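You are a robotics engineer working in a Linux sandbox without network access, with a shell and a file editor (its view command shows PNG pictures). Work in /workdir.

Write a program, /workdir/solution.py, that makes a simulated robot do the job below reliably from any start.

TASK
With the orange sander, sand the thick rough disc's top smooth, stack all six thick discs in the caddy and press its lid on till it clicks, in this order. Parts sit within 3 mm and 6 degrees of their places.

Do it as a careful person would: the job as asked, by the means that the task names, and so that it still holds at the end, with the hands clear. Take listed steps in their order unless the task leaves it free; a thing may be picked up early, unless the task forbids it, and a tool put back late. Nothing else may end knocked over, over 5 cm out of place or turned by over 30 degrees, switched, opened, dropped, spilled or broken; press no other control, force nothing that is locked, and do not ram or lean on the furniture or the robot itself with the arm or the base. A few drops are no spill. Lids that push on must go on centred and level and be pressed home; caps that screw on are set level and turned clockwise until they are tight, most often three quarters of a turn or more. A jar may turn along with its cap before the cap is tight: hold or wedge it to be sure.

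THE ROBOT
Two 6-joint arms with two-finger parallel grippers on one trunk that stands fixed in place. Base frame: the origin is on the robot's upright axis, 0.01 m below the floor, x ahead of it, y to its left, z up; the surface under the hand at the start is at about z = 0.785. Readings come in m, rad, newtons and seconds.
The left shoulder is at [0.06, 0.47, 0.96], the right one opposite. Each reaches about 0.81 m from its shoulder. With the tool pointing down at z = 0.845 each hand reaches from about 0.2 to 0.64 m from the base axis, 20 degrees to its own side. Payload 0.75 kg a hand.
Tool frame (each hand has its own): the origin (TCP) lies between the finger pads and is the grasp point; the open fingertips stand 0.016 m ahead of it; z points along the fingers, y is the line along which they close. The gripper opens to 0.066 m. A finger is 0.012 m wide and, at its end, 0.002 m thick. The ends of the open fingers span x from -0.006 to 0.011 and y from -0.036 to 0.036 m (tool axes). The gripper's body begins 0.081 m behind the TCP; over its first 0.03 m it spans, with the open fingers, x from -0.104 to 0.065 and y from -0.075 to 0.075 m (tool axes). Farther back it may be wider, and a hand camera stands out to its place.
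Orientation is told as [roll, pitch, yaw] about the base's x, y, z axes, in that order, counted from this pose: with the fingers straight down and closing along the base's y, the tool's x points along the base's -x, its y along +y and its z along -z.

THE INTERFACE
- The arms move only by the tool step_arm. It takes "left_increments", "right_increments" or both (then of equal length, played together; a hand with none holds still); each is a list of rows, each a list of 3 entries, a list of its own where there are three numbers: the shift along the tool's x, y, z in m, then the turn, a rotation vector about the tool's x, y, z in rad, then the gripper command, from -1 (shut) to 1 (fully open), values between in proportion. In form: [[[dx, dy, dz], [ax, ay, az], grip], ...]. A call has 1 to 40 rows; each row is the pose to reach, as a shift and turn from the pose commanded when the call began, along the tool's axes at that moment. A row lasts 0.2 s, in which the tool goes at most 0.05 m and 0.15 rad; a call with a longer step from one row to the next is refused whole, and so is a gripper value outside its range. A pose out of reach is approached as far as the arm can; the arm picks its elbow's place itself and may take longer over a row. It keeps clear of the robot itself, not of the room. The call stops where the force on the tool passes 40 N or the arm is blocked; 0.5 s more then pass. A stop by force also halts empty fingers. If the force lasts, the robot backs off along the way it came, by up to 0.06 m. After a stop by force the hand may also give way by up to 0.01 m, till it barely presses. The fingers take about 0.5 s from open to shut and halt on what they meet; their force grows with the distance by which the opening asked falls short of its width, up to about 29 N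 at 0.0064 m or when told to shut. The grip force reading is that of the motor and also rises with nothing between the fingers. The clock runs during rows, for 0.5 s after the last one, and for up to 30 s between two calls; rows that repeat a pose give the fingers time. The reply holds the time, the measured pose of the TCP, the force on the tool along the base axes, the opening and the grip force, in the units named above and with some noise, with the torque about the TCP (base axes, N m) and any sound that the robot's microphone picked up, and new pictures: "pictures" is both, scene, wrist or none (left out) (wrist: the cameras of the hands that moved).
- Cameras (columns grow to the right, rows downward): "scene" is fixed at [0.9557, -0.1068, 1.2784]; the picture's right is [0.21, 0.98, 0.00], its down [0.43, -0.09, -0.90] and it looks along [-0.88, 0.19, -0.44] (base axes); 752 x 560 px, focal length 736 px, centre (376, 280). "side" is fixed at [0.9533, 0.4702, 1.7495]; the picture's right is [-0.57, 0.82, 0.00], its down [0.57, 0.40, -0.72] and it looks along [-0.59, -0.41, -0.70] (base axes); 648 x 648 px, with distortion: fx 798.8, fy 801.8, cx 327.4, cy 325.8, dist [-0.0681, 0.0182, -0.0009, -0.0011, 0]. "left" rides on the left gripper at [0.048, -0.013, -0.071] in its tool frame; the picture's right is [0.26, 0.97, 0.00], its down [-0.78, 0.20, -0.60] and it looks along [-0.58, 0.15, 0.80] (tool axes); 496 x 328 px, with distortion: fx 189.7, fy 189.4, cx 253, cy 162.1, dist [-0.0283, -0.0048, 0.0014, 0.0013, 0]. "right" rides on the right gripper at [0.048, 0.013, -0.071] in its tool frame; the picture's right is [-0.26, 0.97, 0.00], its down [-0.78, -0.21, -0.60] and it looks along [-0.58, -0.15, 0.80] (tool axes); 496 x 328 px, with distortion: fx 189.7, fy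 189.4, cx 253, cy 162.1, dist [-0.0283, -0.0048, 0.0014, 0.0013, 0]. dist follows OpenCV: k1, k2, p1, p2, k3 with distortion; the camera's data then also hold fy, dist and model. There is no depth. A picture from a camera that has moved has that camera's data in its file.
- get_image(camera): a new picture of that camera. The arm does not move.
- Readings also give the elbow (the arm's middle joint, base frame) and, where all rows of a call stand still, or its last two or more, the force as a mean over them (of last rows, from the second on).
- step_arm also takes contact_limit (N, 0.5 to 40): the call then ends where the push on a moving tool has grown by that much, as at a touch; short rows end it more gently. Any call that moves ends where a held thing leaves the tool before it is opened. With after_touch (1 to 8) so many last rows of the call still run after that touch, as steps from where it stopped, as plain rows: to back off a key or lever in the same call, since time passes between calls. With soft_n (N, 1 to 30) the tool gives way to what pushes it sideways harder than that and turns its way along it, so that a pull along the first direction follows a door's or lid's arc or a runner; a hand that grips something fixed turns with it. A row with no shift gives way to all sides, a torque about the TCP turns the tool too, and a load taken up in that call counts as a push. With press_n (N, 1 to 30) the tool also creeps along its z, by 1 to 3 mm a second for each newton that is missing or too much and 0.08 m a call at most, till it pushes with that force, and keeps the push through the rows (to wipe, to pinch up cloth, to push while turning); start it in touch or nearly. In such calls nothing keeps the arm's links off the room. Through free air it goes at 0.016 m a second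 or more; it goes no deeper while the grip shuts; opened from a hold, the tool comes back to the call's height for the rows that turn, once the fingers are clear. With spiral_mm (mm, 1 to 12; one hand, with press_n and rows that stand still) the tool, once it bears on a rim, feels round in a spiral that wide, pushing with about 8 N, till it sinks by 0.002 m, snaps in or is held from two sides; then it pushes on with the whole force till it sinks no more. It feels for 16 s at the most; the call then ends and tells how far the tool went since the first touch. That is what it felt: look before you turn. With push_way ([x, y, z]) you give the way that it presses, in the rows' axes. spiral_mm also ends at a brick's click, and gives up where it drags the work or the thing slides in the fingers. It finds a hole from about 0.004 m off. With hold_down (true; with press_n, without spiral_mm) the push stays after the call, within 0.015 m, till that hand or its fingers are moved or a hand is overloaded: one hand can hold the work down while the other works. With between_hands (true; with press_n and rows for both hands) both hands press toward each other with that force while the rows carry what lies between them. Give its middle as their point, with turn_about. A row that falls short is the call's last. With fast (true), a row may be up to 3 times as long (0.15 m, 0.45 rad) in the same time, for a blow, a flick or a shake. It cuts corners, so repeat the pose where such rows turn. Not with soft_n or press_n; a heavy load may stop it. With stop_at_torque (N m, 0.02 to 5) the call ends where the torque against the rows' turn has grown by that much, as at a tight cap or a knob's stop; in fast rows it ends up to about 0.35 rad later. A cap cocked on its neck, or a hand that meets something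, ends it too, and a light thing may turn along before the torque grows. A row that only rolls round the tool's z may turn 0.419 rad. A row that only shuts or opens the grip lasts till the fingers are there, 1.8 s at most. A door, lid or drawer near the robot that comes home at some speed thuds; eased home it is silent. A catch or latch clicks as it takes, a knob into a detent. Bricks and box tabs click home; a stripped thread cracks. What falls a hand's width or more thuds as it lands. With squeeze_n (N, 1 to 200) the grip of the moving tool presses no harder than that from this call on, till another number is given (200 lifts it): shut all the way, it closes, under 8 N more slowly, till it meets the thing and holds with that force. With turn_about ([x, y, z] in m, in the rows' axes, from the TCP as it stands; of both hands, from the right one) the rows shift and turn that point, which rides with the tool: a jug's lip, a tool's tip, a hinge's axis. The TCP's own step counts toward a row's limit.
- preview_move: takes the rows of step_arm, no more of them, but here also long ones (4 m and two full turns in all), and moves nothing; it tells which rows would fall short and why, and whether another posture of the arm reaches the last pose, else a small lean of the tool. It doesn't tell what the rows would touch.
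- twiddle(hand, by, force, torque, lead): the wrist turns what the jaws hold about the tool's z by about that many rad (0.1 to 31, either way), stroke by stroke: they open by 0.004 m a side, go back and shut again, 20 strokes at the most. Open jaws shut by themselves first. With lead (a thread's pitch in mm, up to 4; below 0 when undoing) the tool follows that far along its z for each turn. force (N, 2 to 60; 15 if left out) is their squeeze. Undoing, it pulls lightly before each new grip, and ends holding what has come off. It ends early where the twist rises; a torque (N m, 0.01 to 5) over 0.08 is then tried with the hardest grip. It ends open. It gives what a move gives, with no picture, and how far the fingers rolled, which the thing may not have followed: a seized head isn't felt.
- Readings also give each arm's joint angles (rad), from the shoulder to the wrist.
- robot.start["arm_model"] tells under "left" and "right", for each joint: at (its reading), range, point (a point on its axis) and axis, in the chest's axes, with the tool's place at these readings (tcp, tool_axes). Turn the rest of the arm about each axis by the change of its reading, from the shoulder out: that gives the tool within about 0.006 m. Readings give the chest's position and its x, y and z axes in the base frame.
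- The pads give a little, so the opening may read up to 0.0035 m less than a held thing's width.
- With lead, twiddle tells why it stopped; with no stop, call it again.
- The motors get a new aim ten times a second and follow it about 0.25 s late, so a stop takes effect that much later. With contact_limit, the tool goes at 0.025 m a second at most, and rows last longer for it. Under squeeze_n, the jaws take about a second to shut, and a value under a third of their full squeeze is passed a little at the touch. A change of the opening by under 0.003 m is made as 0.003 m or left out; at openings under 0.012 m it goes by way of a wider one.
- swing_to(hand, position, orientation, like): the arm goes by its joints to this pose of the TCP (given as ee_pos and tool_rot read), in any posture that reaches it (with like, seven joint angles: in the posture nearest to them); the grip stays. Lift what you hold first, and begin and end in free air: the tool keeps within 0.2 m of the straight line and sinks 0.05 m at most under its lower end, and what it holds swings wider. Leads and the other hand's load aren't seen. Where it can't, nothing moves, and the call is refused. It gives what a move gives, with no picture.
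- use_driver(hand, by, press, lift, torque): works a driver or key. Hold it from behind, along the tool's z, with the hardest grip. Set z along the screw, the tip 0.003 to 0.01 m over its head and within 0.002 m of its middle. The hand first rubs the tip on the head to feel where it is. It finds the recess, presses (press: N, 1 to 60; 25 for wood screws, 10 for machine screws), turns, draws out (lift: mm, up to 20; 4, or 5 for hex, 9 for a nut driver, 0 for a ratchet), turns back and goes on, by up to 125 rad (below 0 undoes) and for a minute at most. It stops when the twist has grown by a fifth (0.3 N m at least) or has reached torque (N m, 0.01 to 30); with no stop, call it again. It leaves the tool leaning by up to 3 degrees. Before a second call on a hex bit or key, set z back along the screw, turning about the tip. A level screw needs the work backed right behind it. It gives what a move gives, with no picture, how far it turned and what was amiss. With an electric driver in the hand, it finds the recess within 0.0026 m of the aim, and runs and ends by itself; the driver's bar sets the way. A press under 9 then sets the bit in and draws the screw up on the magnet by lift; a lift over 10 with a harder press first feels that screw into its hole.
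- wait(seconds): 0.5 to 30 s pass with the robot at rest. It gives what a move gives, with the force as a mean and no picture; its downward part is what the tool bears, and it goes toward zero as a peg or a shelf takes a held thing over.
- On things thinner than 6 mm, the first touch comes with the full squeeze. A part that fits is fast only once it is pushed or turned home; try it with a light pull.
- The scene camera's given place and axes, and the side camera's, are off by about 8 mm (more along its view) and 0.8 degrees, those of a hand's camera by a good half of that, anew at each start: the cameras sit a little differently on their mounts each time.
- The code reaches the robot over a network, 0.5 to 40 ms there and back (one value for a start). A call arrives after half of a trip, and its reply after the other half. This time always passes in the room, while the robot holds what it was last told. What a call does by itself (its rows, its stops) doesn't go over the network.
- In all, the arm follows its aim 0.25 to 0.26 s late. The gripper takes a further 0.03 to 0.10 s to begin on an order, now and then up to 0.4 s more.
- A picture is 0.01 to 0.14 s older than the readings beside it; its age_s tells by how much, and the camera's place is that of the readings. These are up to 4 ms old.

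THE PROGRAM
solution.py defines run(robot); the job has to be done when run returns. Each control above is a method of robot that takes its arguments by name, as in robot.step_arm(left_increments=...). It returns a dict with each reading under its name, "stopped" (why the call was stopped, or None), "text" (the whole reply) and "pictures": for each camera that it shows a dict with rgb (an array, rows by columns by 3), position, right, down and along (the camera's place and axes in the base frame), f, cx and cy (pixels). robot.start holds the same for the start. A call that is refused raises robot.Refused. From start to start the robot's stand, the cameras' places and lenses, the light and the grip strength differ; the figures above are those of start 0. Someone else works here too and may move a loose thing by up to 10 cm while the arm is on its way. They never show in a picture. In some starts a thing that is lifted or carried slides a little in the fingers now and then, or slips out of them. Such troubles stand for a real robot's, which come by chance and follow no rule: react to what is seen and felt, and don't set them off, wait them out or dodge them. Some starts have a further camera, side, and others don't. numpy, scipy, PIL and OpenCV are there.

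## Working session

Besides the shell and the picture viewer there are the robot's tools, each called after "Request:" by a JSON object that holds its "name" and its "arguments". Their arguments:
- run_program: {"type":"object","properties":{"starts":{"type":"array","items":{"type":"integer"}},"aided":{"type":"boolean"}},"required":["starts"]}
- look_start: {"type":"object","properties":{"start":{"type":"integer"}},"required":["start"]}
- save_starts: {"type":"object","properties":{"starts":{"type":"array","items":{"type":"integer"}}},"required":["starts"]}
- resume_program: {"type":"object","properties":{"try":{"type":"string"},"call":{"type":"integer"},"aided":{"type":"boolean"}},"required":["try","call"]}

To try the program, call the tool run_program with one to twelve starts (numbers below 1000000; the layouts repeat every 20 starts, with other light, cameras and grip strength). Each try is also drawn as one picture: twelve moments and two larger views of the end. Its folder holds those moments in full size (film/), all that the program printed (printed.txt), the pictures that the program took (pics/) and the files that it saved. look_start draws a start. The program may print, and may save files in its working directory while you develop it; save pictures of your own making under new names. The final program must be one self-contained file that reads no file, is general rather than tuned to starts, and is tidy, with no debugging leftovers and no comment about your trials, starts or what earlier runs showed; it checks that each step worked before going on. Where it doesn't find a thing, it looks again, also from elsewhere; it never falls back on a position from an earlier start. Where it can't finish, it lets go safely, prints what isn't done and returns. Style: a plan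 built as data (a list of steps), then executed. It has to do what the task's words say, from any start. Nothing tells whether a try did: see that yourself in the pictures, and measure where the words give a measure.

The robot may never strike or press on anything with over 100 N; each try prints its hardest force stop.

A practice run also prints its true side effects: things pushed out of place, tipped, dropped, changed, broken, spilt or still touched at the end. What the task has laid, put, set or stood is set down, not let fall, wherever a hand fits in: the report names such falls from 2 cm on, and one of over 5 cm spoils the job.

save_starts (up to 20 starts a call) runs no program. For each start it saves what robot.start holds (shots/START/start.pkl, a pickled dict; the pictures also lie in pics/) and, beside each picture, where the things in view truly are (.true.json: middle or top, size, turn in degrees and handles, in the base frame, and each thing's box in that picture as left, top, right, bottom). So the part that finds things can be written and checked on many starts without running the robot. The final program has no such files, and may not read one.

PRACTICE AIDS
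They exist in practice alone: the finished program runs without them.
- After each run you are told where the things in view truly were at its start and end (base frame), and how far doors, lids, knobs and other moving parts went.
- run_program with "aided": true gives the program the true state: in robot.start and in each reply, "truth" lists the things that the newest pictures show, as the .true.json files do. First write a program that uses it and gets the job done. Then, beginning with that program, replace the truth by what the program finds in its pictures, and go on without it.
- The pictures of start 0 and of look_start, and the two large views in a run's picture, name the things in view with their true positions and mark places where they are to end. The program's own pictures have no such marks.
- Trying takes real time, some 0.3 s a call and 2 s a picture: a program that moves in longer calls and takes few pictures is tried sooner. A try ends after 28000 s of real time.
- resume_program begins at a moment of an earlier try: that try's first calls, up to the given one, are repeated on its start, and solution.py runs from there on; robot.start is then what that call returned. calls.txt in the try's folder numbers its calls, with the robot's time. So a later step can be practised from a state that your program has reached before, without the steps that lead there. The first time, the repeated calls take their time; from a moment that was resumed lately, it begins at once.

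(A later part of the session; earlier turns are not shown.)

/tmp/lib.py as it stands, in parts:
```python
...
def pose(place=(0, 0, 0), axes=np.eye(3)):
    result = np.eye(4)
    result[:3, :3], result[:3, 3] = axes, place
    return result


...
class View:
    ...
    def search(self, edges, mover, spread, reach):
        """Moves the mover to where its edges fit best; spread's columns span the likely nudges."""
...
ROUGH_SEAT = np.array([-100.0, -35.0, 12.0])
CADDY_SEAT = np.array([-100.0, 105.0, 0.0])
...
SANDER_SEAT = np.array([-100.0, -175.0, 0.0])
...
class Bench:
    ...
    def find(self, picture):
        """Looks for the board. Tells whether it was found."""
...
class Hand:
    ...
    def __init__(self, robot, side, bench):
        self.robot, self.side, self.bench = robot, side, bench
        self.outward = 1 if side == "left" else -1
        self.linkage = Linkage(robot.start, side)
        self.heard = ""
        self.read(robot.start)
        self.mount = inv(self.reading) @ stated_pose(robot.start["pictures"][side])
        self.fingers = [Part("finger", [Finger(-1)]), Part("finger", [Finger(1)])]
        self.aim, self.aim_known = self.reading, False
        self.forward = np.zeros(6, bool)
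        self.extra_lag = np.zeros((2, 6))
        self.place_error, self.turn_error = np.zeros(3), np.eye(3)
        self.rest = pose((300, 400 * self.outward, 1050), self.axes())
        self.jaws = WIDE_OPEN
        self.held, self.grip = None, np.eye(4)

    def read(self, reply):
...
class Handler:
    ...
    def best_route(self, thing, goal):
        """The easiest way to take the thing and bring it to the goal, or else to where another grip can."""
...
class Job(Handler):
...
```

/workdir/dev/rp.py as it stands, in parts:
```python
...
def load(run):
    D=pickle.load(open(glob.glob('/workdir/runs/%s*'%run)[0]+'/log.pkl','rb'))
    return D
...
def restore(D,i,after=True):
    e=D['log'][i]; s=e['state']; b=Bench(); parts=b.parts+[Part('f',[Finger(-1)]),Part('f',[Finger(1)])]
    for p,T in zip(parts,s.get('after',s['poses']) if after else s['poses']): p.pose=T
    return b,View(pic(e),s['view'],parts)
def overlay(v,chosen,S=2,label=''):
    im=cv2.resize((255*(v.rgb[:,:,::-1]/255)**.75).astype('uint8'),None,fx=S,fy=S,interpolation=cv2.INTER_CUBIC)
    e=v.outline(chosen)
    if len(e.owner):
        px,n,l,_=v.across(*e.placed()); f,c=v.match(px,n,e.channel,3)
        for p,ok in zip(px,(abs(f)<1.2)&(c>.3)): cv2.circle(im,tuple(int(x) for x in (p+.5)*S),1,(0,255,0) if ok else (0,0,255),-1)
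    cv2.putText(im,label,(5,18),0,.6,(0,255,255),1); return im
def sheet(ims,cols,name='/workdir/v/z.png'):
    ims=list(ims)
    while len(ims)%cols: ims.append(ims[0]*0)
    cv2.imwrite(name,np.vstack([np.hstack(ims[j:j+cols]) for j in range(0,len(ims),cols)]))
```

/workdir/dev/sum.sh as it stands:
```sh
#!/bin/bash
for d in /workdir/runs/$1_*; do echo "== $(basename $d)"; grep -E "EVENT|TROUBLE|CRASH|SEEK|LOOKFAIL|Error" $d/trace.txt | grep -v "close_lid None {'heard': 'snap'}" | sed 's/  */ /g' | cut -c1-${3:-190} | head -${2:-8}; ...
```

Request:
{"name": "run_program", "arguments": {"starts": [1,2,3,4,6,7], "aided": true}}

```text
start 1: the program crashed; ended at 0 s after 0 calls; force stops 0; side effects: none; picture: runs/011_start1/film.png
truly, at the start (base frame, m): orange sander middle [0.34, -0.213, 0.799], turned -91.0 degrees; thick rough disc middle [0.344, -0.073, 0.798], turned -91.0 degrees; thick sanded disc middle [0.449, 0.119, 0.794], turned -91.0 degrees; thick sanded disc middle [0.447, 0.039, 0.794], turned -54.0 degrees; thick sanded disc middle [0.445, -0.041, 0.794], turned -17.0 degrees; thick sanded disc middle [0.443, -0.121, 0.794], turned 20.0 degrees; thick sanded disc middle [0.441, -0.201, 0.794], turned 57.0 degrees; caddy lid middle [0.35, 0.162, 0.797], turned -91.0 degrees; disc caddy middle [0.347, 0.067, 0.807], turned -91.0 degrees; sanding board middle [0.387, -0.039, 0.782], turned -91.0 degrees; wooden blank middle [0.534, -0.181, 0.767], turned -71.0 degrees; drill battery middle [0.308, 0.343, 0.801], turned -91.0 degrees; cordless drill middle [0.401, 0.311, 0.804], turned -91.0 degrees; wooden blank middle [0.482, -0.371, 0.82], turned 8.0 degrees; folded sandpaper middle [0.552, -0.229, 0.775], its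 own corners [[0.515, -0.21, 0.765], [0.517, -0.218, 0.796], [0.58, -0.206, 0.796], [0.578, -0.198, 0.765]], 53% lying open; sanded wooden disc middle [0.536, -0.006, 0.77], turned -91.0 degrees
truly, at the end (base frame, m): orange sander middle [0.34, -0.213, 0.799], turned -91.0 degrees; thick rough disc middle [0.344, -0.073, 0.798], turned -91.0 degrees; thick sanded disc middle [0.449, 0.119, 0.794], turned -91.0 degrees; thick sanded disc middle [0.447, 0.039, 0.794], turned -54.0 degrees; thick sanded disc middle [0.445, -0.041, 0.794], turned -17.0 degrees; thick sanded disc middle [0.443, -0.121, 0.794], turned 20.0 degrees; thick sanded disc middle [0.441, -0.201, 0.794], turned 57.0 degrees; caddy lid middle [0.35, 0.162, 0.797], turned -91.0 degrees; disc caddy middle [0.347, 0.067, 0.807], turned -91.0 degrees; sanding board middle [0.387, -0.039, 0.782], turned -91.0 degrees; wooden blank middle [0.534, -0.181, 0.767], turned -71.0 degrees; drill battery middle [0.308, 0.343, 0.801], turned -91.0 degrees; cordless drill middle [0.401, 0.311, 0.804], turned -91.0 degrees; wooden blank middle [0.482, -0.371, 0.82], turned 8.0 degrees; folded sandpaper middle [0.552, -0.229, 0.775], its own corners [[0.515, -0.21, 0.765], [0.517, -0.218, 0.796], [0.58, -0.206, 0.796], [0.578, -0.198, 0.765]], 53% lying open; sanded wooden disc middle [0.536, -0.006, 0.77], turned -91.0 degrees
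Traceback (most recent call last):
  File "solution.py", line 864, in <module>
    Route = namedtuple("Route", "hand lean twist place")
            ^^^^^^^^^^
NameError: name 'namedtuple' is not defined

start 2: the program crashed; ended at 0 s after 0 calls; force stops 0; side effects: none; picture: runs/011_start2/film.png
truly, at the start (base frame, m): orange sander middle [0.361, -0.147, 0.806], turned -93.0 degrees; thick rough disc middle [0.369, -0.007, 0.805], turned -93.0 degrees; thick sanded disc middle [0.481, 0.182, 0.801], turned -93.0 degrees; thick sanded disc middle [0.476, 0.102, 0.801], turned -56.0 degrees; thick sanded disc middle [0.471, 0.022, 0.801], turned -19.0 degrees; thick sanded disc middle [0.467, -0.058, 0.801], turned 18.0 degrees; thick sanded disc middle [0.462, -0.138, 0.801], turned 55.0 degrees; caddy lid middle [0.383, 0.227, 0.804], turned -93.0 degrees; disc caddy middle [0.378, 0.133, 0.814], turned -93.0 degrees; sanding board middle [0.413, 0.025, 0.789], turned -93.0 degrees; drill battery middle [0.348, 0.41, 0.808], turned -93.0 degrees; cordless drill middle [0.439, 0.375, 0.811], turned -93.0 degrees; drill direction switch middle [0.482, 0.379, 0.812], slid to 0.003 (shut -0.003, open 0.003); drill trigger middle [0.47, 0.401, 0.809], slid to -0.0 (shut 0.0, open 0.008); wooden blank middle [0.486, -0.31, 0.817], turned 93.0 degrees; wooden blank middle [0.498, -0.31, 0.826], turned 6.0 degrees
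truly, at the end (base frame, m): orange sander middle [0.361, -0.147, 0.806], turned -93.0 degrees; thick rough disc middle [0.369, -0.007, 0.805], turned -93.0 degrees; thick sanded disc middle [0.481, 0.182, 0.801], turned -93.0 degrees; thick sanded disc middle [0.476, 0.102, 0.801], turned -56.0 degrees; thick sanded disc middle [0.471, 0.022, 0.801], turned -19.0 degrees; thick sanded disc middle [0.467, -0.058, 0.801], turned 18.0 degrees; thick sanded disc middle [0.462, -0.138, 0.801], turned 55.0 degrees; caddy lid middle [0.383, 0.227, 0.804], turned -93.0 degrees; disc caddy middle [0.378, 0.133, 0.814], turned -93.0 degrees; sanding board middle [0.413, 0.025, 0.789], turned -93.0 degrees; drill battery middle [0.348, 0.41, 0.808], turned -93.0 degrees; cordless drill middle [0.439, 0.375, 0.811], turned -93.0 degrees; drill direction switch middle [0.482, 0.379, 0.812], slid to 0.003 (shut -0.003, open 0.003); drill trigger middle [0.47, 0.401, 0.809], slid to -0.0 (shut 0.0, open 0.008); wooden blank middle [0.486, -0.31, 0.817], turned 93.0 degrees; wooden blank middle [0.498, -0.31, 0.826], turned 6.0 degrees
truly, parts that move: drill direction switch slides from -3 (shut) to 3 (open) mm: 3 at the start, 3 to 3 on the way, 3 at the end; drill trigger slides from 0 (shut) to 8 (open) mm: -0 at the start, -0 to -0 on the way, -0 at the end
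Traceback (most recent call last):
  File "solution.py", line 864, in <module>
    Route = namedtuple("Route", "hand lean twist place")
            ^^^^^^^^^^
NameError: name 'namedtuple' is not defined

start 3: the program crashed; ended at 0 s after 0 calls; force stops 0; side effects: none; picture: runs/011_start3/film.png
truly, at the start (base frame, m): orange sander middle [0.357, -0.216, 0.811], turned -95.0 degrees; thick rough disc middle [0.37, -0.076, 0.811], turned -95.0 degrees; thick sanded disc middle [0.488, 0.108, 0.807], turned -95.0 degrees; thick sanded disc middle [0.481, 0.029, 0.807], turned -58.0 degrees; thick sanded disc middle [0.473, -0.051, 0.807], turned -21.0 degrees; thick sanded disc middle [0.466, -0.131, 0.807], turned 16.0 degrees; thick sanded disc middle [0.458, -0.21, 0.807], turned 53.0 degrees; caddy lid middle [0.393, 0.158, 0.809], turned -95.0 degrees; disc caddy middle [0.384, 0.063, 0.82], turned -95.0 degrees; drill battery middle [0.364, 0.342, 0.813], turned -95.0 degrees; cordless drill middle [0.454, 0.303, 0.817], turned -95.0 degrees; drill direction switch middle [0.497, 0.305, 0.818], slid to 0.003 (shut -0.003, open 0.003); drill trigger middle [0.486, 0.328, 0.815], slid to -0.0 (shut 0.0, open 0.008); sanding board middle [0.416, -0.045, 0.794], turned -95.0 degrees; black cash book cover middle [0.435, 0.362, 0.785], turned to -0.0 degrees (shut 0.0, open 175.0); black cash book middle [0.435, 0.36, 0.782], turned -95.0 degrees
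truly, at the end (base frame, m): orange sander middle [0.357, -0.216, 0.811], turned -95.0 degrees; thick rough disc middle [0.37, -0.076, 0.811], turned -95.0 degrees; thick sanded disc middle [0.488, 0.108, 0.807], turned -95.0 degrees; thick sanded disc middle [0.481, 0.029, 0.807], turned -58.0 degrees; thick sanded disc middle [0.473, -0.051, 0.807], turned -21.0 degrees; thick sanded disc middle [0.466, -0.131, 0.807], turned 16.0 degrees; thick sanded disc middle [0.458, -0.21, 0.807], turned 53.0 degrees; caddy lid middle [0.393, 0.158, 0.809], turned -95.0 degrees; disc caddy middle [0.384, 0.063, 0.82], turned -95.0 degrees; drill battery middle [0.364, 0.342, 0.813], turned -95.0 degrees; cordless drill middle [0.454, 0.303, 0.817], turned -95.0 degrees; drill direction switch middle [0.497, 0.305, 0.818], slid to 0.003 (shut -0.003, open 0.003); drill trigger middle [0.486, 0.328, 0.815], slid to -0.0 (shut 0.0, open 0.008); sanding board middle [0.416, -0.045, 0.794], turned -95.0 degrees; black cash book cover middle [0.435, 0.362, 0.785], turned to -0.0 degrees (shut 0.0, open 175.0); black cash book middle [0.435, 0.36, 0.782], turned -95.0 degrees
truly, parts that move: drill direction switch slides from -3 (shut) to 3 (open) mm: 3 at the start, 3 to 3 on the way, 3 at the end; drill trigger slides from 0 (shut) to 8 (open) mm: -0 at the start, -0 to -0 on the way, -0 at the end; black cash book cover turns from 0 (shut) to 175 (open) degrees: -0 at the start, -0 to -0 on the way, -0 at the end
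Traceback (most recent call last):
  File "solution.py", line 864, in <module>
    Route = namedtuple("Route", "hand lean twist place")
            ^^^^^^^^^^
NameError: name 'namedtuple' is not defined

start 4: the program crashed; ended at 0 s after 0 calls; force stops 0; side effects: none; picture: runs/011_start4/film.png
truly, at the start (base frame, m): orange sander middle [0.358, -0.121, 0.809], turned -88.0 degrees; thick rough disc middle [0.353, 0.019, 0.809], turned -88.0 degrees; thick sanded disc middle [0.446, 0.218, 0.805], turned -88.0 degrees; thick sanded disc middle [0.449, 0.138, 0.805], turned -51.0 degrees; thick sanded disc middle [0.452, 0.058, 0.805], turned -14.0 degrees; thick sanded disc middle [0.455, -0.022, 0.805], turned 23.0 degrees; thick sanded disc middle [0.458, -0.102, 0.805], turned 60.0 degrees; caddy lid middle [0.344, 0.254, 0.807], turned -88.0 degrees; sanding board middle [0.394, 0.056, 0.793], turned -88.0 degrees; disc caddy middle [0.348, 0.159, 0.818], turned -88.0 degrees; wooden blank middle [0.51, -0.27, 0.83], turned 11.0 degrees; white tape strip middle [0.511, -0.3, 0.857], turned -20.0 degrees; wooden blank middle [0.55, -0.076, 0.777], turned -68.0 degrees; narrow-taped wooden blank middle [0.515, -0.308, 0.853], turned -85.0 degrees; drill battery middle [0.291, 0.432, 0.812], turned -88.0 degrees; cordless drill middle [0.386, 0.406, 0.815], turned -88.0 degrees
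truly, at the end (base frame, m): orange sander middle [0.358, -0.121, 0.809], turned -88.0 degrees; thick rough disc middle [0.353, 0.019, 0.809], turned -88.0 degrees; thick sanded disc middle [0.446, 0.218, 0.805], turned -88.0 degrees; thick sanded disc middle [0.449, 0.138, 0.805], turned -51.0 degrees; thick sanded disc middle [0.452, 0.058, 0.805], turned -14.0 degrees; thick sanded disc middle [0.455, -0.022, 0.805], turned 23.0 degrees; thick sanded disc middle [0.458, -0.102, 0.805], turned 60.0 degrees; caddy lid middle [0.344, 0.254, 0.807], turned -88.0 degrees; sanding board middle [0.394, 0.056, 0.793], turned -88.0 degrees; disc caddy middle [0.348, 0.159, 0.818], turned -88.0 degrees; wooden blank middle [0.51, -0.27, 0.83], turned 11.0 degrees; white tape strip middle [0.511, -0.3, 0.857], turned -20.0 degrees; wooden blank middle [0.55, -0.076, 0.777], turned -68.0 degrees; narrow-taped wooden blank middle [0.515, -0.308, 0.853], turned -85.0 degrees; drill battery middle [0.291, 0.432, 0.812], turned -88.0 degrees; cordless drill middle [0.386, 0.406, 0.815], turned -88.0 degrees
Traceback (most recent call last):
  File "solution.py", line 864, in <module>
    Route = namedtuple("Route", "hand lean twist place")
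            ^^^^^^^^^^
NameError: name 'namedtuple' is not defined

start 6: the program crashed; ended at 0 s after 0 calls; force stops 0; side effects: none; picture: runs/011_start6/film.png
truly, at the start (base frame, m): orange sander middle [0.301, -0.187, 0.803], turned -91.0 degrees; thick rough disc middle [0.303, -0.047, 0.803], turned -91.0 degrees; thick sanded disc middle [0.405, 0.146, 0.799], turned -91.0 degrees; thick sanded disc middle [0.404, 0.067, 0.799], turned -54.0 degrees; thick sanded disc middle [0.403, -0.013, 0.799], turned -17.0 degrees; thick sanded disc middle [0.402, -0.093, 0.799], turned 20.0 degrees; thick sanded disc middle [0.401, -0.173, 0.799], turned 57.0 degrees; caddy lid middle [0.305, 0.188, 0.801], turned -91.0 degrees; disc caddy middle [0.304, 0.093, 0.812], turned -91.0 degrees; sanding board middle [0.345, -0.013, 0.786], turned -91.0 degrees; cordless drill middle [0.354, 0.337, 0.809], turned -91.0 degrees; drill direction switch middle [0.397, 0.344, 0.81], slid to 0.003 (shut -0.003, open 0.003); sanded wooden disc middle [0.495, 0.053, 0.778], turned -91.0 degrees; sanded wooden disc middle [0.503, 0.072, 0.774], turned -91.0 degrees; small tape roll middle [0.489, 0.255, 0.779], turned -91.0 degrees; drill trigger middle [0.384, 0.365, 0.807], slid to -0.0 (shut 0.0, open 0.008)
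truly, at the end (base frame, m): orange sander middle [0.301, -0.187, 0.803], turned -91.0 degrees; thick rough disc middle [0.303, -0.047, 0.803], turned -91.0 degrees; thick sanded disc middle [0.405, 0.146, 0.799], turned -91.0 degrees; thick sanded disc middle [0.404, 0.067, 0.799], turned -54.0 degrees; thick sanded disc middle [0.403, -0.013, 0.799], turned -17.0 degrees; thick sanded disc middle [0.402, -0.093, 0.799], turned 20.0 degrees; thick sanded disc middle [0.401, -0.173, 0.799], turned 57.0 degrees; caddy lid middle [0.305, 0.188, 0.801], turned -91.0 degrees; disc caddy middle [0.304, 0.093, 0.812], turned -91.0 degrees; sanding board middle [0.345, -0.013, 0.786], turned -91.0 degrees; cordless drill middle [0.354, 0.337, 0.809], turned -91.0 degrees; drill direction switch middle [0.397, 0.344, 0.81], slid to 0.003 (shut -0.003, open 0.003); sanded wooden disc middle [0.495, 0.053, 0.778], turned -91.0 degrees; sanded wooden disc middle [0.503, 0.072, 0.774], turned -91.0 degrees; small tape roll middle [0.489, 0.255, 0.779], turned -91.0 degrees; drill trigger middle [0.384, 0.365, 0.807], slid to -0.0 (shut 0.0, open 0.008)
truly, parts that move: drill direction switch slides from -3 (shut) to 3 (open) mm: 3 at the start, 3 to 3 on the way, 3 at the end; drill trigger slides from 0 (shut) to 8 (open) mm: -0 at the start, -0 to -0 on the way, -0 at the end
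Traceback (most recent call last):
  File "solution.py", line 864, in <module>
    Route = namedtuple("Route", "hand lean twist place")
            ^^^^^^^^^^
NameError: name 'namedtuple' is not defined

start 7: the program crashed; ended at 0 s after 0 calls; force stops 0; side effects: none; picture: runs/011_start7/film.png
truly, at the start (base frame, m): orange sander middle [0.382, -0.237, 0.813], turned -91.0 degrees; thick rough disc middle [0.385, -0.097, 0.813], turned -91.0 degrees; thick sanded disc middle [0.489, 0.095, 0.809], turned -91.0 degrees; thick sanded disc middle [0.487, 0.015, 0.809], turned -54.0 degrees; thick sanded disc middle [0.486, -0.065, 0.809], turned -17.0 degrees; thick sanded disc middle [0.484, -0.145, 0.809], turned 20.0 degrees; thick sanded disc middle [0.482, -0.224, 0.809], turned 57.0 degrees; caddy lid middle [0.39, 0.138, 0.811], turned -91.0 degrees; disc caddy middle [0.388, 0.043, 0.822], turned -91.0 degrees; sanding board middle [0.428, -0.063, 0.796], turned -91.0 degrees; drill battery middle [0.348, 0.319, 0.815], turned -91.0 degrees; cordless drill middle [0.441, 0.287, 0.819], turned -91.0 degrees; wooden blank middle [0.576, -0.204, 0.781], turned -71.0 degrees; drill direction switch middle [0.483, 0.293, 0.82], slid to 0.003 (shut -0.003, open 0.003); wooden blank middle [0.525, -0.395, 0.834], turned 8.0 degrees; white tape strip middle [0.524, -0.425, 0.861], turned -23.0 degrees
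truly, at the end (base frame, m): orange sander middle [0.382, -0.237, 0.813], turned -91.0 degrees; thick rough disc middle [0.385, -0.097, 0.813], turned -91.0 degrees; thick sanded disc middle [0.489, 0.095, 0.809], turned -91.0 degrees; thick sanded disc middle [0.487, 0.015, 0.809], turned -54.0 degrees; thick sanded disc middle [0.486, -0.065, 0.809], turned -17.0 degrees; thick sanded disc middle [0.484, -0.145, 0.809], turned 20.0 degrees; thick sanded disc middle [0.482, -0.224, 0.809], turned 57.0 degrees; caddy lid middle [0.39, 0.138, 0.811], turned -91.0 degrees; disc caddy middle [0.388, 0.043, 0.822], turned -91.0 degrees; sanding board middle [0.428, -0.063, 0.796], turned -91.0 degrees; drill battery middle [0.348, 0.319, 0.815], turned -91.0 degrees; cordless drill middle [0.441, 0.287, 0.819], turned -91.0 degrees; wooden blank middle [0.576, -0.204, 0.781], turned -71.0 degrees; drill direction switch middle [0.483, 0.293, 0.82], slid to 0.003 (shut -0.003, open 0.003); wooden blank middle [0.525, -0.395, 0.834], turned 8.0 degrees; white tape strip middle [0.524, -0.425, 0.861], turned -23.0 degrees
truly, parts that move: drill direction switch slides from -3 (shut) to 3 (open) mm: 3 at the start, 3 to 3 on the way, 3 at the end
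Traceback (most recent call last):
  File "solution.py", line 864, in <module>
    Route = namedtuple("Route", "hand lean twist place")
            ^^^^^^^^^^
NameError: name 'namedtuple' is not defined
```

```bash
cd /workdir && dev/sum.sh 011
```

```text
== 011_start1
== 011_start2
== 011_start3
== 011_start4
== 011_start6
== 011_start7grep: /workdir/runs/011_start1/trace.txt: No such file or directory
grep: /workdir/runs/011_start2/trace.txt: No such file or directory
grep: /workdir/runs/011_start3/trace.txt: No such file or directory
grep: /workdir/runs/011_start4/trace.txt: No such file or directory
grep: /workdir/runs/011_start6/trace.txt: No such file or directory
grep: /workdir/runs/011_start7/trace.txt: No such file or directory
```

```bash
cd /workdir && sed -i '1a from collections import namedtuple' src/a_geom.py && cat > dev/lint.py <<'E'
import dis,builtins,types,re
src=open('/workdir/solution.py').read(); code=compile(src,'solution.py','exec'); G={'__name__':'x'}; exec(code,G)
def walk(c):
    yield c
    for k in c.co_consts:
        if isinstance(k,types.CodeType): yield from walk(k)
for c in walk(code):
    for i in dis.get_instructions(c):
        if i.opname=='LOAD_GLOBAL' and i.argval not in G and not hasattr(builtins,i.argval) and i.argval!='exp': print('UNDEFINED',c.co_name,i.argval)
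lib=open('/tmp/lib.py').read()
known=set(re.findall(r'def (\w+)',lib))|set(re.findall(r'\b[A-Z_]{3,}\b',lib))|{i.argval for c in walk(code) for i in dis.get_instructions(c) if i.opname=='STORE_ATTR'}
for o,a in set(re.findall(r'\b(self|hand|bench|view|job|thing)\.(\w+)',lib)):
    if a not in known: print('UNKNOWN ATTR',o,a)
for n in set(re.findall(r'def (\w+)',lib))|set(re.findall(r'\b[A-Z][A-Z_]{2,}\b',lib)):
    if len(re.findall(r'\b%s\b'%n,lib))<2 and not re.search(r'cv2\.%s'%n,lib) and n!='run': print('unused',n)
E
cat > build.sh <<'E'
#!/bin/bash
cd /workdir; cat src/[a-z]_*.py > /tmp/lib.py; cat /tmp/lib.py "$@" > solution.py; python3 dev/lint.py
E
./build.sh dev/trace.py; cat > dev/routes.py <<'E'
from rp import *
import time
for s in range(20):
    class R: start=pickle.load(open('/workdir/shots/%d/start.pkl'%s,'rb'))
    j=Job(R); b=j.bench; assert b.find(R.start['pictures']['scene']); out=[]; t=time.time()
    for th,g in [(b.sander,ROUGH_SEAT)]+[(d,CADDY_SEAT) for d in [b.rough]+b.sanded[::-1]+[b.lid]]:
        w=''
        for _ in range(3):
            try: r=j.best_route(th,g)
            except Trouble as e: w+='FAIL'; break
            j.hand=r.hand; w+='%s%d%s'%(r.hand.side[0],r.lean,'t%d'%np.degrees(r.twist) if r.twist else '')
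            if r.place is g: break
            w+='>(%d,%d)'%tuple(r.place[:2]); th.pose=pose(r.place)
        th.pose=pose(SANDER_SEAT if th is b.sander else g); out.append(w)
    print(s,b.frame[:2,3].round(),' '.join(out),'%.1fs'%(time.time()-t))
E
cd dev; python3 routes.py
```

```text
0 [416.  12.] r0 l0 r20 r20 l10 l0 l0 l0 0.3s
1 [450. -34.] r0 r20 r20 r20 r20 l10 l0 l0 0.3s
2 [462.  23.] r0 l5 r15>(-115,35)l0 r15>(-115,35)l0 l20 l0 l0 l0 0.4s
3 [463. -44.] r0 r20 r20 r20 r20 l20 l0 l0 0.3s
4 [455.  66.] r10 l0 r0>(-115,-100)l10 l20 l5 l0 l0 l0 0.4s
5 [424. -91.] r0 r0 r0 r0 r0 r10 l0 l0 0.2s
6 [407. -15.] r0 l5 r15 r15 r15 l0 l0 l0 0.2s
7 [493. -69.] r0 r15 r15 r15 r20 r20t-29 l10 l0 0.3s
8 [457. -53.] r0 r10 r10 r10 r10 l10 l0 l0 0.2s
9 [385.  -2.] r0 l0 r20 r20 l5 l0 l0 l0 0.3s
10 [509. -41.] r0 r20 r20 r20 r20 l20 l0 l0 0.3s
11 [467.  45.] r5 l0 r0>(-115,-100)l15 l20t29 l10 l0 l0 l0 0.4s
12 [448.   6.] r0 l5 r10>(-115,35)l0 r10>(-115,35)l0 l20 l0 l0 l0 0.4s
13 [457. -10.] r0 l15 r20 r20 r20 l5 l0 l0 0.3s
14 [457. -12.] r0 l10 r20 r20 r20 l5 l0 l0 0.3s
15 [454.  24.] r0 l5 r15>(-115,35)l0 r15>(-115,35)l0 l15 l0 l0 l0 0.4s
16 [436.  23.] r0 l0 r0>(-115,-100)l10 l20t29 l10 l0 l0 l0 0.4s
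17 [455.  -4.] r0 l15 r20 r20 l20 l0 l0 l0 0.3s
18 [468. -15.] r0 l15 r10>(-115,35)l0 r10>(-115,35)l0 l20t29 l10 l0 l0 0.4s
19 [444.  49.] r0 l0 r0>(-115,-100)l15 l20 l5 l0 l0 l0 0.4s
```

Request:
{"name": "run_program", "arguments": {"starts": [1,2,4,7], "aided": true}}

```text
start 1: the program ran to its end; ended at 391 s after 213 calls; force stops 0; side effects: none; picture: runs/012_start1/film.png
truly, at the start (base frame, m): orange sander middle [0.34, -0.213, 0.799], turned -91.0 degrees; thick rough disc middle [0.344, -0.073, 0.798], turned -91.0 degrees; thick sanded disc middle [0.449, 0.119, 0.794], turned -91.0 degrees; thick sanded disc middle [0.447, 0.039, 0.794], turned -54.0 degrees; thick sanded disc middle [0.445, -0.041, 0.794], turned -17.0 degrees; thick sanded disc middle [0.443, -0.121, 0.794], turned 20.0 degrees; thick sanded disc middle [0.441, -0.201, 0.794], turned 57.0 degrees; caddy lid middle [0.35, 0.162, 0.797], turned -91.0 degrees; disc caddy middle [0.347, 0.067, 0.807], turned -91.0 degrees; sanding board middle [0.387, -0.039, 0.782], turned -91.0 degrees; wooden blank middle [0.534, -0.181, 0.767], turned -71.0 degrees; drill battery middle [0.308, 0.343, 0.801], turned -91.0 degrees; cordless drill middle [0.401, 0.311, 0.804], turned -91.0 degrees; wooden blank middle [0.482, -0.371, 0.82], turned 8.0 degrees; folded sandpaper middle [0.552, -0.229, 0.775], its own corners [[0.515, -0.21, 0.765], [0.517, -0.218, 0.796], [0.58, -0.206, 0.796], [0.578, -0.198, 0.765]], 53% lying open; sanded wooden disc middle [0.536, -0.006, 0.77], turned -91.0 degrees
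truly, at the end (base frame, m): orange sander middle [0.34, -0.212, 0.799], turned -91.0 degrees; thick rough disc middle [0.346, 0.067, 0.791], turned -94.0 degrees; thick sanded disc middle [0.347, 0.067, 0.821], turned -92.0 degrees; thick sanded disc middle [0.347, 0.067, 0.815], turned -55.0 degrees; thick sanded disc middle [0.346, 0.067, 0.809], turned -18.0 degrees; thick sanded disc middle [0.346, 0.067, 0.803], turned 20.0 degrees; thick sanded disc middle [0.347, 0.067, 0.797], turned 57.0 degrees; caddy lid middle [0.346, 0.067, 0.839], turned -91.0 degrees; drill battery middle [0.308, 0.343, 0.801], turned -91.0 degrees; wooden key fob middle [0.449, -0.425, 0.83], turned -74.0 degrees; white tape strip middle [0.481, -0.402, 0.846], turned -23.0 degrees; narrow-taped wooden blank middle [0.485, -0.41, 0.842], turned -89.0 degrees; drill trigger middle [0.431, 0.338, 0.802], slid to -0.0 (shut 0.0, open 0.008); cordless drill middle [0.401, 0.311, 0.804], turned -91.0 degrees; black cash book cover middle [0.378, 0.368, 0.773], turned to -0.0 degrees (shut 0.0, open 175.0); wooden blank middle [0.491, -0.421, 0.837], turned -51.0 degrees
truly, parts that move: drill trigger slides from 0 (shut) to 8 (open) mm: -0 at the start, -0 to -0 on the way, -0 at the end; black cash book cover turns from 0 (shut) to 175 (open) degrees: -0 at the start, -0 to -0 on the way, -0 at the end; drill direction switch slides from -3 (shut) to 3 (open) mm: 3 at the start, 3 to 3 on the way, 3 at the end; drill speed slider slides from 0 (shut) to 10 (open) mm: 0 at the start, 0 to 0 on the way, 0 at the end
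Trying to stack the rough disc in the caddy: the rough disc does not lie flat in the caddy
Trying to stack the rough disc in the caddy: the rough disc has caught on the caddy
Trying to stack sanded disc 5 in the caddy: sanded disc 5 has caught on the caddy
Trying to stack sanded disc 1 in the caddy: sanded disc 1 does not lie flat in the caddy
Done.

start 2: the program ran to its end; ended at 320 s after 162 calls; force stops 0; side effects: none; picture: runs/012_start2/film.png
truly, at the start (base frame, m): orange sander middle [0.361, -0.147, 0.806], turned -93.0 degrees; thick rough disc middle [0.369, -0.007, 0.805], turned -93.0 degrees; thick sanded disc middle [0.481, 0.182, 0.801], turned -93.0 degrees; thick sanded disc middle [0.476, 0.102, 0.801], turned -56.0 degrees; thick sanded disc middle [0.471, 0.022, 0.801], turned -19.0 degrees; thick sanded disc middle [0.467, -0.058, 0.801], turned 18.0 degrees; thick sanded disc middle [0.462, -0.138, 0.801], turned 55.0 degrees; caddy lid middle [0.383, 0.227, 0.804], turned -93.0 degrees; disc caddy middle [0.378, 0.133, 0.814], turned -93.0 degrees; sanding board middle [0.413, 0.025, 0.789], turned -93.0 degrees; drill battery middle [0.348, 0.41, 0.808], turned -93.0 degrees; cordless drill middle [0.439, 0.375, 0.811], turned -93.0 degrees; drill direction switch middle [0.482, 0.379, 0.812], slid to 0.003 (shut -0.003, open 0.003); drill trigger middle [0.47, 0.401, 0.809], slid to -0.0 (shut 0.0, open 0.008); wooden blank middle [0.486, -0.31, 0.817], turned 93.0 degrees; wooden blank middle [0.498, -0.31, 0.826], turned 6.0 degrees
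truly, at the end (base frame, m): orange sander middle [0.36, -0.146, 0.806], turned -93.0 degrees; thick rough disc middle [0.376, 0.133, 0.798], turned -96.0 degrees; thick sanded disc middle [0.377, 0.133, 0.828], turned -94.0 degrees; thick sanded disc middle [0.377, 0.133, 0.822], turned -56.0 degrees; thick sanded disc middle [0.377, 0.134, 0.816], turned -20.0 degrees; thick sanded disc middle [0.378, 0.134, 0.81], turned 18.0 degrees; thick sanded disc middle [0.377, 0.134, 0.804], turned 53.0 degrees; caddy lid middle [0.377, 0.134, 0.846], turned -94.0 degrees; drill battery middle [0.348, 0.41, 0.808], turned -93.0 degrees; wooden key fob middle [0.463, -0.362, 0.837], turned -76.0 degrees; white tape strip middle [0.496, -0.34, 0.853], turned -25.0 degrees; narrow-taped wooden blank middle [0.499, -0.348, 0.849], turned -91.0 degrees; cordless drill middle [0.439, 0.375, 0.811], turned -93.0 degrees; shrink-wrapped fob pack middle [0.457, -0.362, 0.804], turned -91.0 degrees; wooden blank middle [0.505, -0.36, 0.843], turned -53.0 degrees; drill trigger middle [0.47, 0.401, 0.809], slid to -0.0 (shut 0.0, open 0.008)
truly, parts that move: drill direction switch slides from -3 (shut) to 3 (open) mm: 3 at the start, 3 to 3 on the way, 3 at the end; drill trigger slides from 0 (shut) to 8 (open) mm: -0 at the start, -0 to -0 on the way, -0 at the end
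Done.

start 4: the program ran to its end; ended at 371 s after 217 calls; force stops 0; side effects: none; picture: runs/012_start4/film.png
truly, at the start (base frame, m): orange sander middle [0.358, -0.121, 0.809], turned -88.0 degrees; thick rough disc middle [0.353, 0.019, 0.809], turned -88.0 degrees; thick sanded disc middle [0.446, 0.218, 0.805], turned -88.0 degrees; thick sanded disc middle [0.449, 0.138, 0.805], turned -51.0 degrees; thick sanded disc middle [0.452, 0.058, 0.805], turned -14.0 degrees; thick sanded disc middle [0.455, -0.022, 0.805], turned 23.0 degrees; thick sanded disc middle [0.458, -0.102, 0.805], turned 60.0 degrees; caddy lid middle [0.344, 0.254, 0.807], turned -88.0 degrees; sanding board middle [0.394, 0.056, 0.793], turned -88.0 degrees; disc caddy middle [0.348, 0.159, 0.818], turned -88.0 degrees; wooden blank middle [0.51, -0.27, 0.83], turned 11.0 degrees; white tape strip middle [0.511, -0.3, 0.857], turned -20.0 degrees; wooden blank middle [0.55, -0.076, 0.777], turned -68.0 degrees; narrow-taped wooden blank middle [0.515, -0.308, 0.853], turned -85.0 degrees; drill battery middle [0.291, 0.432, 0.812], turned -88.0 degrees; cordless drill middle [0.386, 0.406, 0.815], turned -88.0 degrees
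truly, at the end (base frame, m): orange sander middle [0.358, -0.12, 0.809], turned -88.0 degrees; thick rough disc middle [0.347, 0.158, 0.802], turned -94.0 degrees; thick sanded disc middle [0.348, 0.159, 0.832], turned -93.0 degrees; thick sanded disc middle [0.348, 0.159, 0.826], turned -52.0 degrees; thick sanded disc middle [0.348, 0.159, 0.82], turned -17.0 degrees; thick sanded disc middle [0.348, 0.158, 0.814], turned 20.0 degrees; thick sanded disc middle [0.348, 0.159, 0.808], turned 56.0 degrees; caddy lid middle [0.348, 0.159, 0.849], turned -88.0 degrees; drill battery middle [0.291, 0.432, 0.812], turned -88.0 degrees; cordless drill middle [0.386, 0.406, 0.815], turned -88.0 degrees; drill direction switch middle [0.428, 0.414, 0.816], slid to 0.003 (shut -0.003, open 0.003); black cash book cover middle [0.359, 0.462, 0.783], turned to -0.0 degrees (shut 0.0, open 175.0); black cash book middle [0.359, 0.46, 0.78], turned -87.0 degrees; drill torque collar middle [0.464, 0.454, 0.813], turned to 288.0 degrees (shut 0.0, open 288.0); patterned exercise book cover middle [0.435, 0.46, 0.787], turned to -0.0 degrees (shut 0.0, open 175.0); drill speed slider middle [0.489, 0.413, 0.813], slid to 0.0 (shut 0.0, open 0.01)
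truly, parts that move: drill direction switch slides from -3 (shut) to 3 (open) mm: 3 at the start, 3 to 3 on the way, 3 at the end; black cash book cover turns from 0 (shut) to 175 (open) degrees: -0 at the start, -0 to -0 on the way, -0 at the end; drill torque collar turns from 0 (shut) to 288 (open) degrees: 288 at the start, 288 to 288 on the way, 288 at the end; patterned exercise book cover turns from 0 (shut) to 175 (open) degrees: -0 at the start, -0 to -0 on the way, -0 at the end; chuck sleeve turns from 0 (shut) to 180 (open) degrees: 0 at the start, 0 to 0 on the way, 0 at the end; drill speed slider slides from 0 (shut) to 10 (open) mm: 0 at the start, 0 to 0 on the way, 0 at the end
Trying to stack sanded disc 3 in the caddy: sanded disc 3 has caught on the caddy
Trying to stack sanded disc 1 in the caddy: sanded disc 1 does not lie flat in the caddy
Done.

start 7: the program ran to its end; ended at 435 s after 257 calls; force stops 0; side effects: none; picture: runs/012_start7/film.png
truly, at the start (base frame, m): orange sander middle [0.382, -0.237, 0.813], turned -91.0 degrees; thick rough disc middle [0.385, -0.097, 0.813], turned -91.0 degrees; thick sanded disc middle [0.489, 0.095, 0.809], turned -91.0 degrees; thick sanded disc middle [0.487, 0.015, 0.809], turned -54.0 degrees; thick sanded disc middle [0.486, -0.065, 0.809], turned -17.0 degrees; thick sanded disc middle [0.484, -0.145, 0.809], turned 20.0 degrees; thick sanded disc middle [0.482, -0.224, 0.809], turned 57.0 degrees; caddy lid middle [0.39, 0.138, 0.811], turned -91.0 degrees; disc caddy middle [0.388, 0.043, 0.822], turned -91.0 degrees; sanding board middle [0.428, -0.063, 0.796], turned -91.0 degrees; drill battery middle [0.348, 0.319, 0.815], turned -91.0 degrees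; cordless drill middle [0.441, 0.287, 0.819], turned -91.0 degrees; wooden blank middle [0.576, -0.204, 0.781], turned -71.0 degrees; drill direction switch middle [0.483, 0.293, 0.82], slid to 0.003 (shut -0.003, open 0.003); wooden blank middle [0.525, -0.395, 0.834], turned 8.0 degrees; white tape strip middle [0.524, -0.425, 0.861], turned -23.0 degrees
truly, at the end (base frame, m): orange sander middle [0.382, -0.239, 0.813], turned -91.0 degrees; thick rough disc middle [0.387, 0.04, 0.805], turned -83.0 degrees; thick sanded disc middle [0.387, 0.041, 0.835], turned -90.0 degrees; thick sanded disc middle [0.387, 0.041, 0.829], turned -54.0 degrees; thick sanded disc middle [0.387, 0.041, 0.823], turned -19.0 degrees; thick sanded disc middle [0.387, 0.041, 0.817], turned 18.0 degrees; thick sanded disc middle [0.387, 0.04, 0.811], turned 56.0 degrees; caddy lid middle [0.386, 0.041, 0.853], turned -84.0 degrees; drill battery middle [0.348, 0.319, 0.815], turned -91.0 degrees; wooden key fob middle [0.492, -0.449, 0.844], turned -74.0 degrees; black cash book cover middle [0.417, 0.344, 0.787], turned to -0.0 degrees (shut 0.0, open 175.0); black cash book middle [0.417, 0.343, 0.784], turned -91.0 degrees; white tape strip middle [0.524, -0.425, 0.861], turned -23.0 degrees; drill trigger middle [0.471, 0.315, 0.816], slid to -0.0 (shut 0.0, open 0.008); narrow-taped wooden blank middle [0.527, -0.433, 0.857], turned -89.0 degrees; cordless drill middle [0.441, 0.287, 0.819], turned -91.0 degrees
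truly, parts that move: drill direction switch slides from -3 (shut) to 3 (open) mm: 3 at the start, 3 to 3 on the way, 3 at the end; black cash book cover turns from 0 (shut) to 175 (open) degrees: -0 at the start, -0 to -0 on the way, -0 at the end; drill trigger slides from 0 (shut) to 8 (open) mm: -0 at the start, -0 to -0 on the way, -0 at the end; drill speed slider slides from 0 (shut) to 10 (open) mm: 0 at the start, 0 to 0 on the way, 0 at the end
Trying to stack the rough disc in the caddy: the rough disc does not lie flat in the caddy
Trying to stack sanded disc 5 in the caddy: sanded disc 5 does not lie flat in the caddy
Trying to stack sanded disc 3 in the caddy: sanded disc 3 has caught on the caddy
Trying to stack sanded disc 2 in the caddy: sanded disc 2 has caught on the caddy
Trying to stack sanded disc 1 in the caddy: sanded disc 1 does not lie flat in the caddy
Done.
```

```bash
cd /workdir && dev/sum.sh 012
```

```text
== 012_start1
#44 SEEK the rough disc False [-99.7 105.2 5.0] slant 0 T[-99.7 105.5 5.0] t180 0.1s
#44 TROUBLE stack/let_go/rise/move the rough disc does not lie flat in the caddy
#62 TROUBLE stack/move the rough disc has caught on the caddy
#102 TROUBLE stack/move sanded disc 5 has caught on the caddy
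#180 SEEK sanded disc 1 False [-100.5 104.7 34.9] slant 0 T[-101.7 105.5 35.0] t0 0.1s
#180 TROUBLE stack/let_go/rise/move sanded disc 1 does not lie flat in the caddy
== 012_start2
== 012_start4
#122 TROUBLE stack/move sanded disc 3 has caught on the caddy
#184 SEEK sanded disc 1 False [-100.2 104.3 35.0] slant 0 T[-100.2 103.8 35.0] t0 0.1s
#184 TROUBLE stack/let_go/rise/move sanded disc 1 does not lie flat in the caddy
== 012_start7
#43 SEEK the rough disc False [-99.7 104.6 5.0] slant 0 T[-100.9 103.6 5.0] t180 0.1s
#43 TROUBLE stack/let_go/rise/move the rough disc does not lie flat in the caddy
#88 SEEK sanded disc 5 False [-100.5 104.0 11.0] slant 0 T[-101.9 103.6 11.0] t0 0.1s
#88 TROUBLE stack/let_go/rise/move sanded disc 5 does not lie flat in the caddy
#131 TROUBLE stack/move sanded disc 3 has caught on the caddy
#176 TROUBLE stack/move sanded disc 2 has caught on the caddy
#222 SEEK sanded disc 1 False [-100.4 104.2 35.0] slant 0 T[-101.9 102.6 34.0] t0 0.1s
#222 TROUBLE stack/let_go/rise/move sanded disc 1 does not lie flat in the caddy
```

```bash
cd /workdir && cat > dev/t.sh <<'E'
#!/bin/bash
# t.sh run from to
awk -v a=$2 -v b=$3 '{n=substr($1,2)+0; if(n>=a&&n<=b) print}' /workdir/runs/$1/trace.txt | sed 's/  */ /g; s/\[ /[/g; s/sanded //; s/the //' | grep -v "${4:-@@@}"
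E
chmod +x dev/t.sh; dev/t.sh 012_start1 59 62; dev/t.sh 012_start1 101 102;  dev/t.sh 012_start4 119 122; dev/t.sh 012_start7 129 131; dev/t.sh 012_start7 175 176
cat > dev/ov.py <<'E'
import sys; from rp import *
ims=[]; C={}
for a in sys.argv[2:]:
    r,i=a.split(':'); D=C.get(r) or C.setdefault(r,load(r)); b,v=restore(D,int(i)); im=overlay(v,b.parts,2,a)
    if sys.argv[1]=='c': im=im[60:460,290:750].copy(); cv2.putText(im,a,(5,18),0,.6,(0,255,255),1)
    else: im=cv2.resize(im,None,fx=.7,fy=.7,interpolation=cv2.INTER_AREA)
    ims.append(im)
sheet(ims,3 if sys.argv[1]=='c' else 2)
E
cd dev; python3 ov.py c 012_start1:44 012_start1:62 012_start1:180 012_start4:122 012_start4:184 012_start7:131
```

```text
#59 stack/move l tips [-100.7 106.1 41.0] corr [0.3 0.1 0.1] F [-1.0 1.7 1.5] op 48.5 
#59 fit rough disc 0.98 [-100.5 106.2 38.8] [0.3 -2.3 0.0] T[-100.7 106.5 40.0] t177
#59 fit caddy 1.00 [-100.2 105.9 0.0] [0.0 0.0 0.5] T[-100.7 106.5 0.0] t0
#60 stack/move l tips [-100.9 105.9 27.8] corr [-0.1 -0.1 0.3] F [3.0 -3.7 -0.4] op 48.5 
#60 fit rough disc 0.52 [-100.7 106.0 25.6] [-0.1 -0.1 -0.2] T[-101.7 106.5 26.0] t179
#60 fit rough disc 0.35 [-100.7 106.0 25.6] [-0.1 -0.1 -0.2] T[-101.7 106.5 26.0] t179
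#60 fit caddy 0.84 [-100.3 105.9 -0.0] [0.0 0.0 0.3] T[-100.7 106.5 0.0] t0
#61 stack/move l tips [-101.9 106.7 14.9] corr [-0.0 -0.3 -0.2] F [0.6 0.1 2.0] op 48.5 
#61 fit rough disc 0.38 [-101.7 106.8 12.7] [0.1 -0.1 -0.0] T[-102.7 107.5 14.0] t179
#61 fit rough disc 0.47 [-101.7 106.8 12.7] [0.1 -0.1 -0.0] T[-102.7 107.5 14.0] t179
#61 fit caddy 0.28 [-100.3 105.9 -0.0] [0.0 0.0 0.3] T[-102.7 108.5 4.0] t7
#62 stack/move l tips [-101.1 105.8 7.1] corr [0.0 0.0 0.1] F [-3.0 3.1 1.2] op 48.5 
#62 fit rough disc 0.47 [-100.9 105.9 4.9] [0.3 -0.1 0.1] T[-101.7 106.5 6.0] t179
#62 fit rough disc 0.61 [-102.0 111.3 8.5] [0.0 10.8 1.1] T[-101.7 106.5 6.0] t179
#62 fit caddy 0.67 [-100.2 105.9 -0.0] [0.0 0.0 1.8] T[-100.7 105.5 0.0] t0
#62 TROUBLE stack/move rough disc has caught on the caddy
#101 stack/move r tips [-100.3 106.3 41.3] corr [-0.3 0.0 0.2] F [3.5 5.7 -2.1] op 48.3 
#101 fit disc 5 0.62 [-100.5 106.3 45.4] [0.2 3.8 179.7] T[-100.7 107.5 47.0] t5
#101 fit disc 5 0.69 [-100.9 104.8 45.5] [0.6 0.5 179.8] T[-100.7 107.5 47.0] t5
#101 fit caddy 0.93 [-100.7 105.2 -0.0] [0.0 0.1 3.4] T[-101.7 106.5 0.0] t0
#102 stack/move r tips [-98.8 108.1 33.4] corr [0.5 -0.1 -0.1] F [3.0 5.4 -0.9] op 48.3 
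#102 fit disc 5 0.59 [-99.5 106.6 37.7] [-0.3 -0.3 -179.9] T[-99.8 109.5 39.0] t4
#102 fit disc 5 0.59 [-99.5 106.6 37.7] [-0.3 -0.3 -179.9] T[-99.8 109.5 39.0] t4
#102 fit caddy 0.82 [-100.2 106.0 -0.0] [0.0 0.1 2.9] T[-100.7 107.5 2.0] t3
#102 TROUBLE stack/move disc 5 has caught on caddy
#119 stack/home_in/move l tips [-99.2 105.6 50.2] corr [0.1 0.1 0.1] F [2.2 -1.1 -1.8] op 48.5 
#119 fit disc 3 0.76 [-99.3 106.0 52.8] [-0.1 -0.6 0.2] T[-99.1 104.8 54.0] t6
#119 fit caddy 0.69 [-100.3 105.9 0.0] [0.0 -0.0 -2.6] T[-101.1 105.9 0.0] t0
#120 stack/home_in/move l tips [-98.9 105.5 51.3] corr [0.1 0.4 0.2] F [2.7 -2.9 -1.5] op 48.5 
#120 fit disc 3 0.74 [-99.1 106.1 54.0] [0.1 -0.1 0.6] T[-99.1 105.8 55.0] t5
#120 fit caddy 0.71 [-100.2 105.9 0.0] [0.0 -0.0 -2.3] T[-101.1 105.9 0.0] t0
#121 stack/home_in/move l tips [-99.7 104.0 50.3] corr [0.1 -0.2 -0.0] F [0.7 -1.1 -0.7] op 48.5 
#121 fit disc 3 0.71 [-99.8 105.0 53.7] [0.1 -0.7 0.1] T[-100.2 103.8 54.0] t5
#121 fit disc 3 0.69 [-99.8 105.4 54.5] [0.7 -1.6 0.1] T[-100.2 103.8 54.0] t5
#121 fit caddy 0.71 [-100.3 105.9 0.0] [0.0 -0.0 -2.1] T[-101.1 105.9 0.0] t0
#122 stack/move l tips [-98.8 102.0 44.8] corr [-0.4 0.1 0.2] F [2.3 -3.3 3.0] op 48.5 
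#122 fit disc 3 0.65 [-98.9 103.6 48.9] [-0.4 1.2 0.3] T[-99.3 101.8 49.0] t2
#122 fit disc 3 0.68 [-98.9 104.2 49.8] [0.3 0.4 0.3] T[-99.3 101.8 49.0] t2
#122 fit caddy 0.71 [-100.2 105.7 0.0] [0.0 -0.1 -2.3] T[-100.1 104.8 1.0] t2
#122 TROUBLE stack/move disc 3 has caught on caddy
#129 stack/home_in/move r tips [-98.6 107.0 48.7] corr [-0.2 -0.1 -0.1] F [-3.9 -5.8 -0.1] op 48.4 
#129 fit disc 3 0.70 [-99.1 105.9 53.2] [0.1 0.1 179.9] T[-99.0 107.7 53.0] t5
#129 fit disc 3 0.70 [-99.1 105.8 53.3] [0.0 0.2 179.9] T[-99.0 107.7 53.0] t5
#129 fit caddy 0.77 [-99.3 104.9 -0.0] [0.0 0.1 8.5] T[-100.9 103.6 0.0] t0
#130 stack/home_in/move r tips [-98.8 106.3 50.2] corr [0.3 0.0 -0.2] F [4.8 5.5 -1.1] op 48.4 
#130 fit disc 3 0.70 [-99.4 105.1 54.8] [-0.1 0.0 180.0] T[-100.0 106.6 55.0] t5
#130 fit disc 3 0.72 [-99.4 105.2 54.8] [-0.1 -0.1 180.0] T[-100.0 106.6 55.0] t5
#130 fit caddy 0.76 [-99.3 104.9 -0.0] [0.0 0.1 9.6] T[-100.9 103.6 0.0] t0
#131 stack/move r tips [-97.7 108.1 44.4] corr [-0.1 -0.1 0.5] F [1.4 2.1 6.9] op 48.4 
#131 fit disc 3 0.64 [-97.8 108.9 48.8] [-0.1 2.2 179.9] T[-99.0 108.7 49.0] t4
#131 fit disc 3 0.69 [-97.5 109.5 48.2] [0.7 1.5 179.9] T[-99.0 108.7 49.0] t4
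#131 fit caddy 0.68 [-99.3 105.2 -0.0] [0.0 0.1 10.2] T[-99.9 104.6 0.0] t2
#131 TROUBLE stack/move disc 3 has caught on caddy
#175 stack/home_in/move l tips [-100.4 103.1 49.4] corr [-0.1 -0.2 -0.1] F [1.4 -1.4 1.4] op 48.4 
#175 fit disc 2 0.55 [-100.6 104.9 53.4] [-0.0 0.1 -0.1] T[-100.8 100.6 53.0] t5
#175 fit disc 2 0.54 [-100.6 104.9 53.4] [-0.0 0.1 -0.1] T[-100.8 100.6 53.0] t5
#175 fit caddy 0.79 [-99.9 104.6 -0.0] [0.0 0.0 4.9] T[-100.9 103.6 0.0] t0
#176 stack/move l tips [-99.2 100.9 45.5] corr [-0.0 0.4 -0.1] F [-0.7 0.2 4.9] op 48.4 
#176 fit disc 2 0.57 [-99.4 102.8 49.5] [-0.3 0.7 -0.3] T[-100.8 98.6 49.0] t4
#176 fit disc 2 0.56 [-99.4 102.8 49.5] [-0.3 0.7 -0.3] T[-100.8 98.6 49.0] t4
#176 fit caddy 0.69 [-100.1 104.4 -0.0] [0.0 0.0 2.3] T[-100.9 102.6 0.0] t2
#176 TROUBLE stack/move disc 2 has caught on caddy
```

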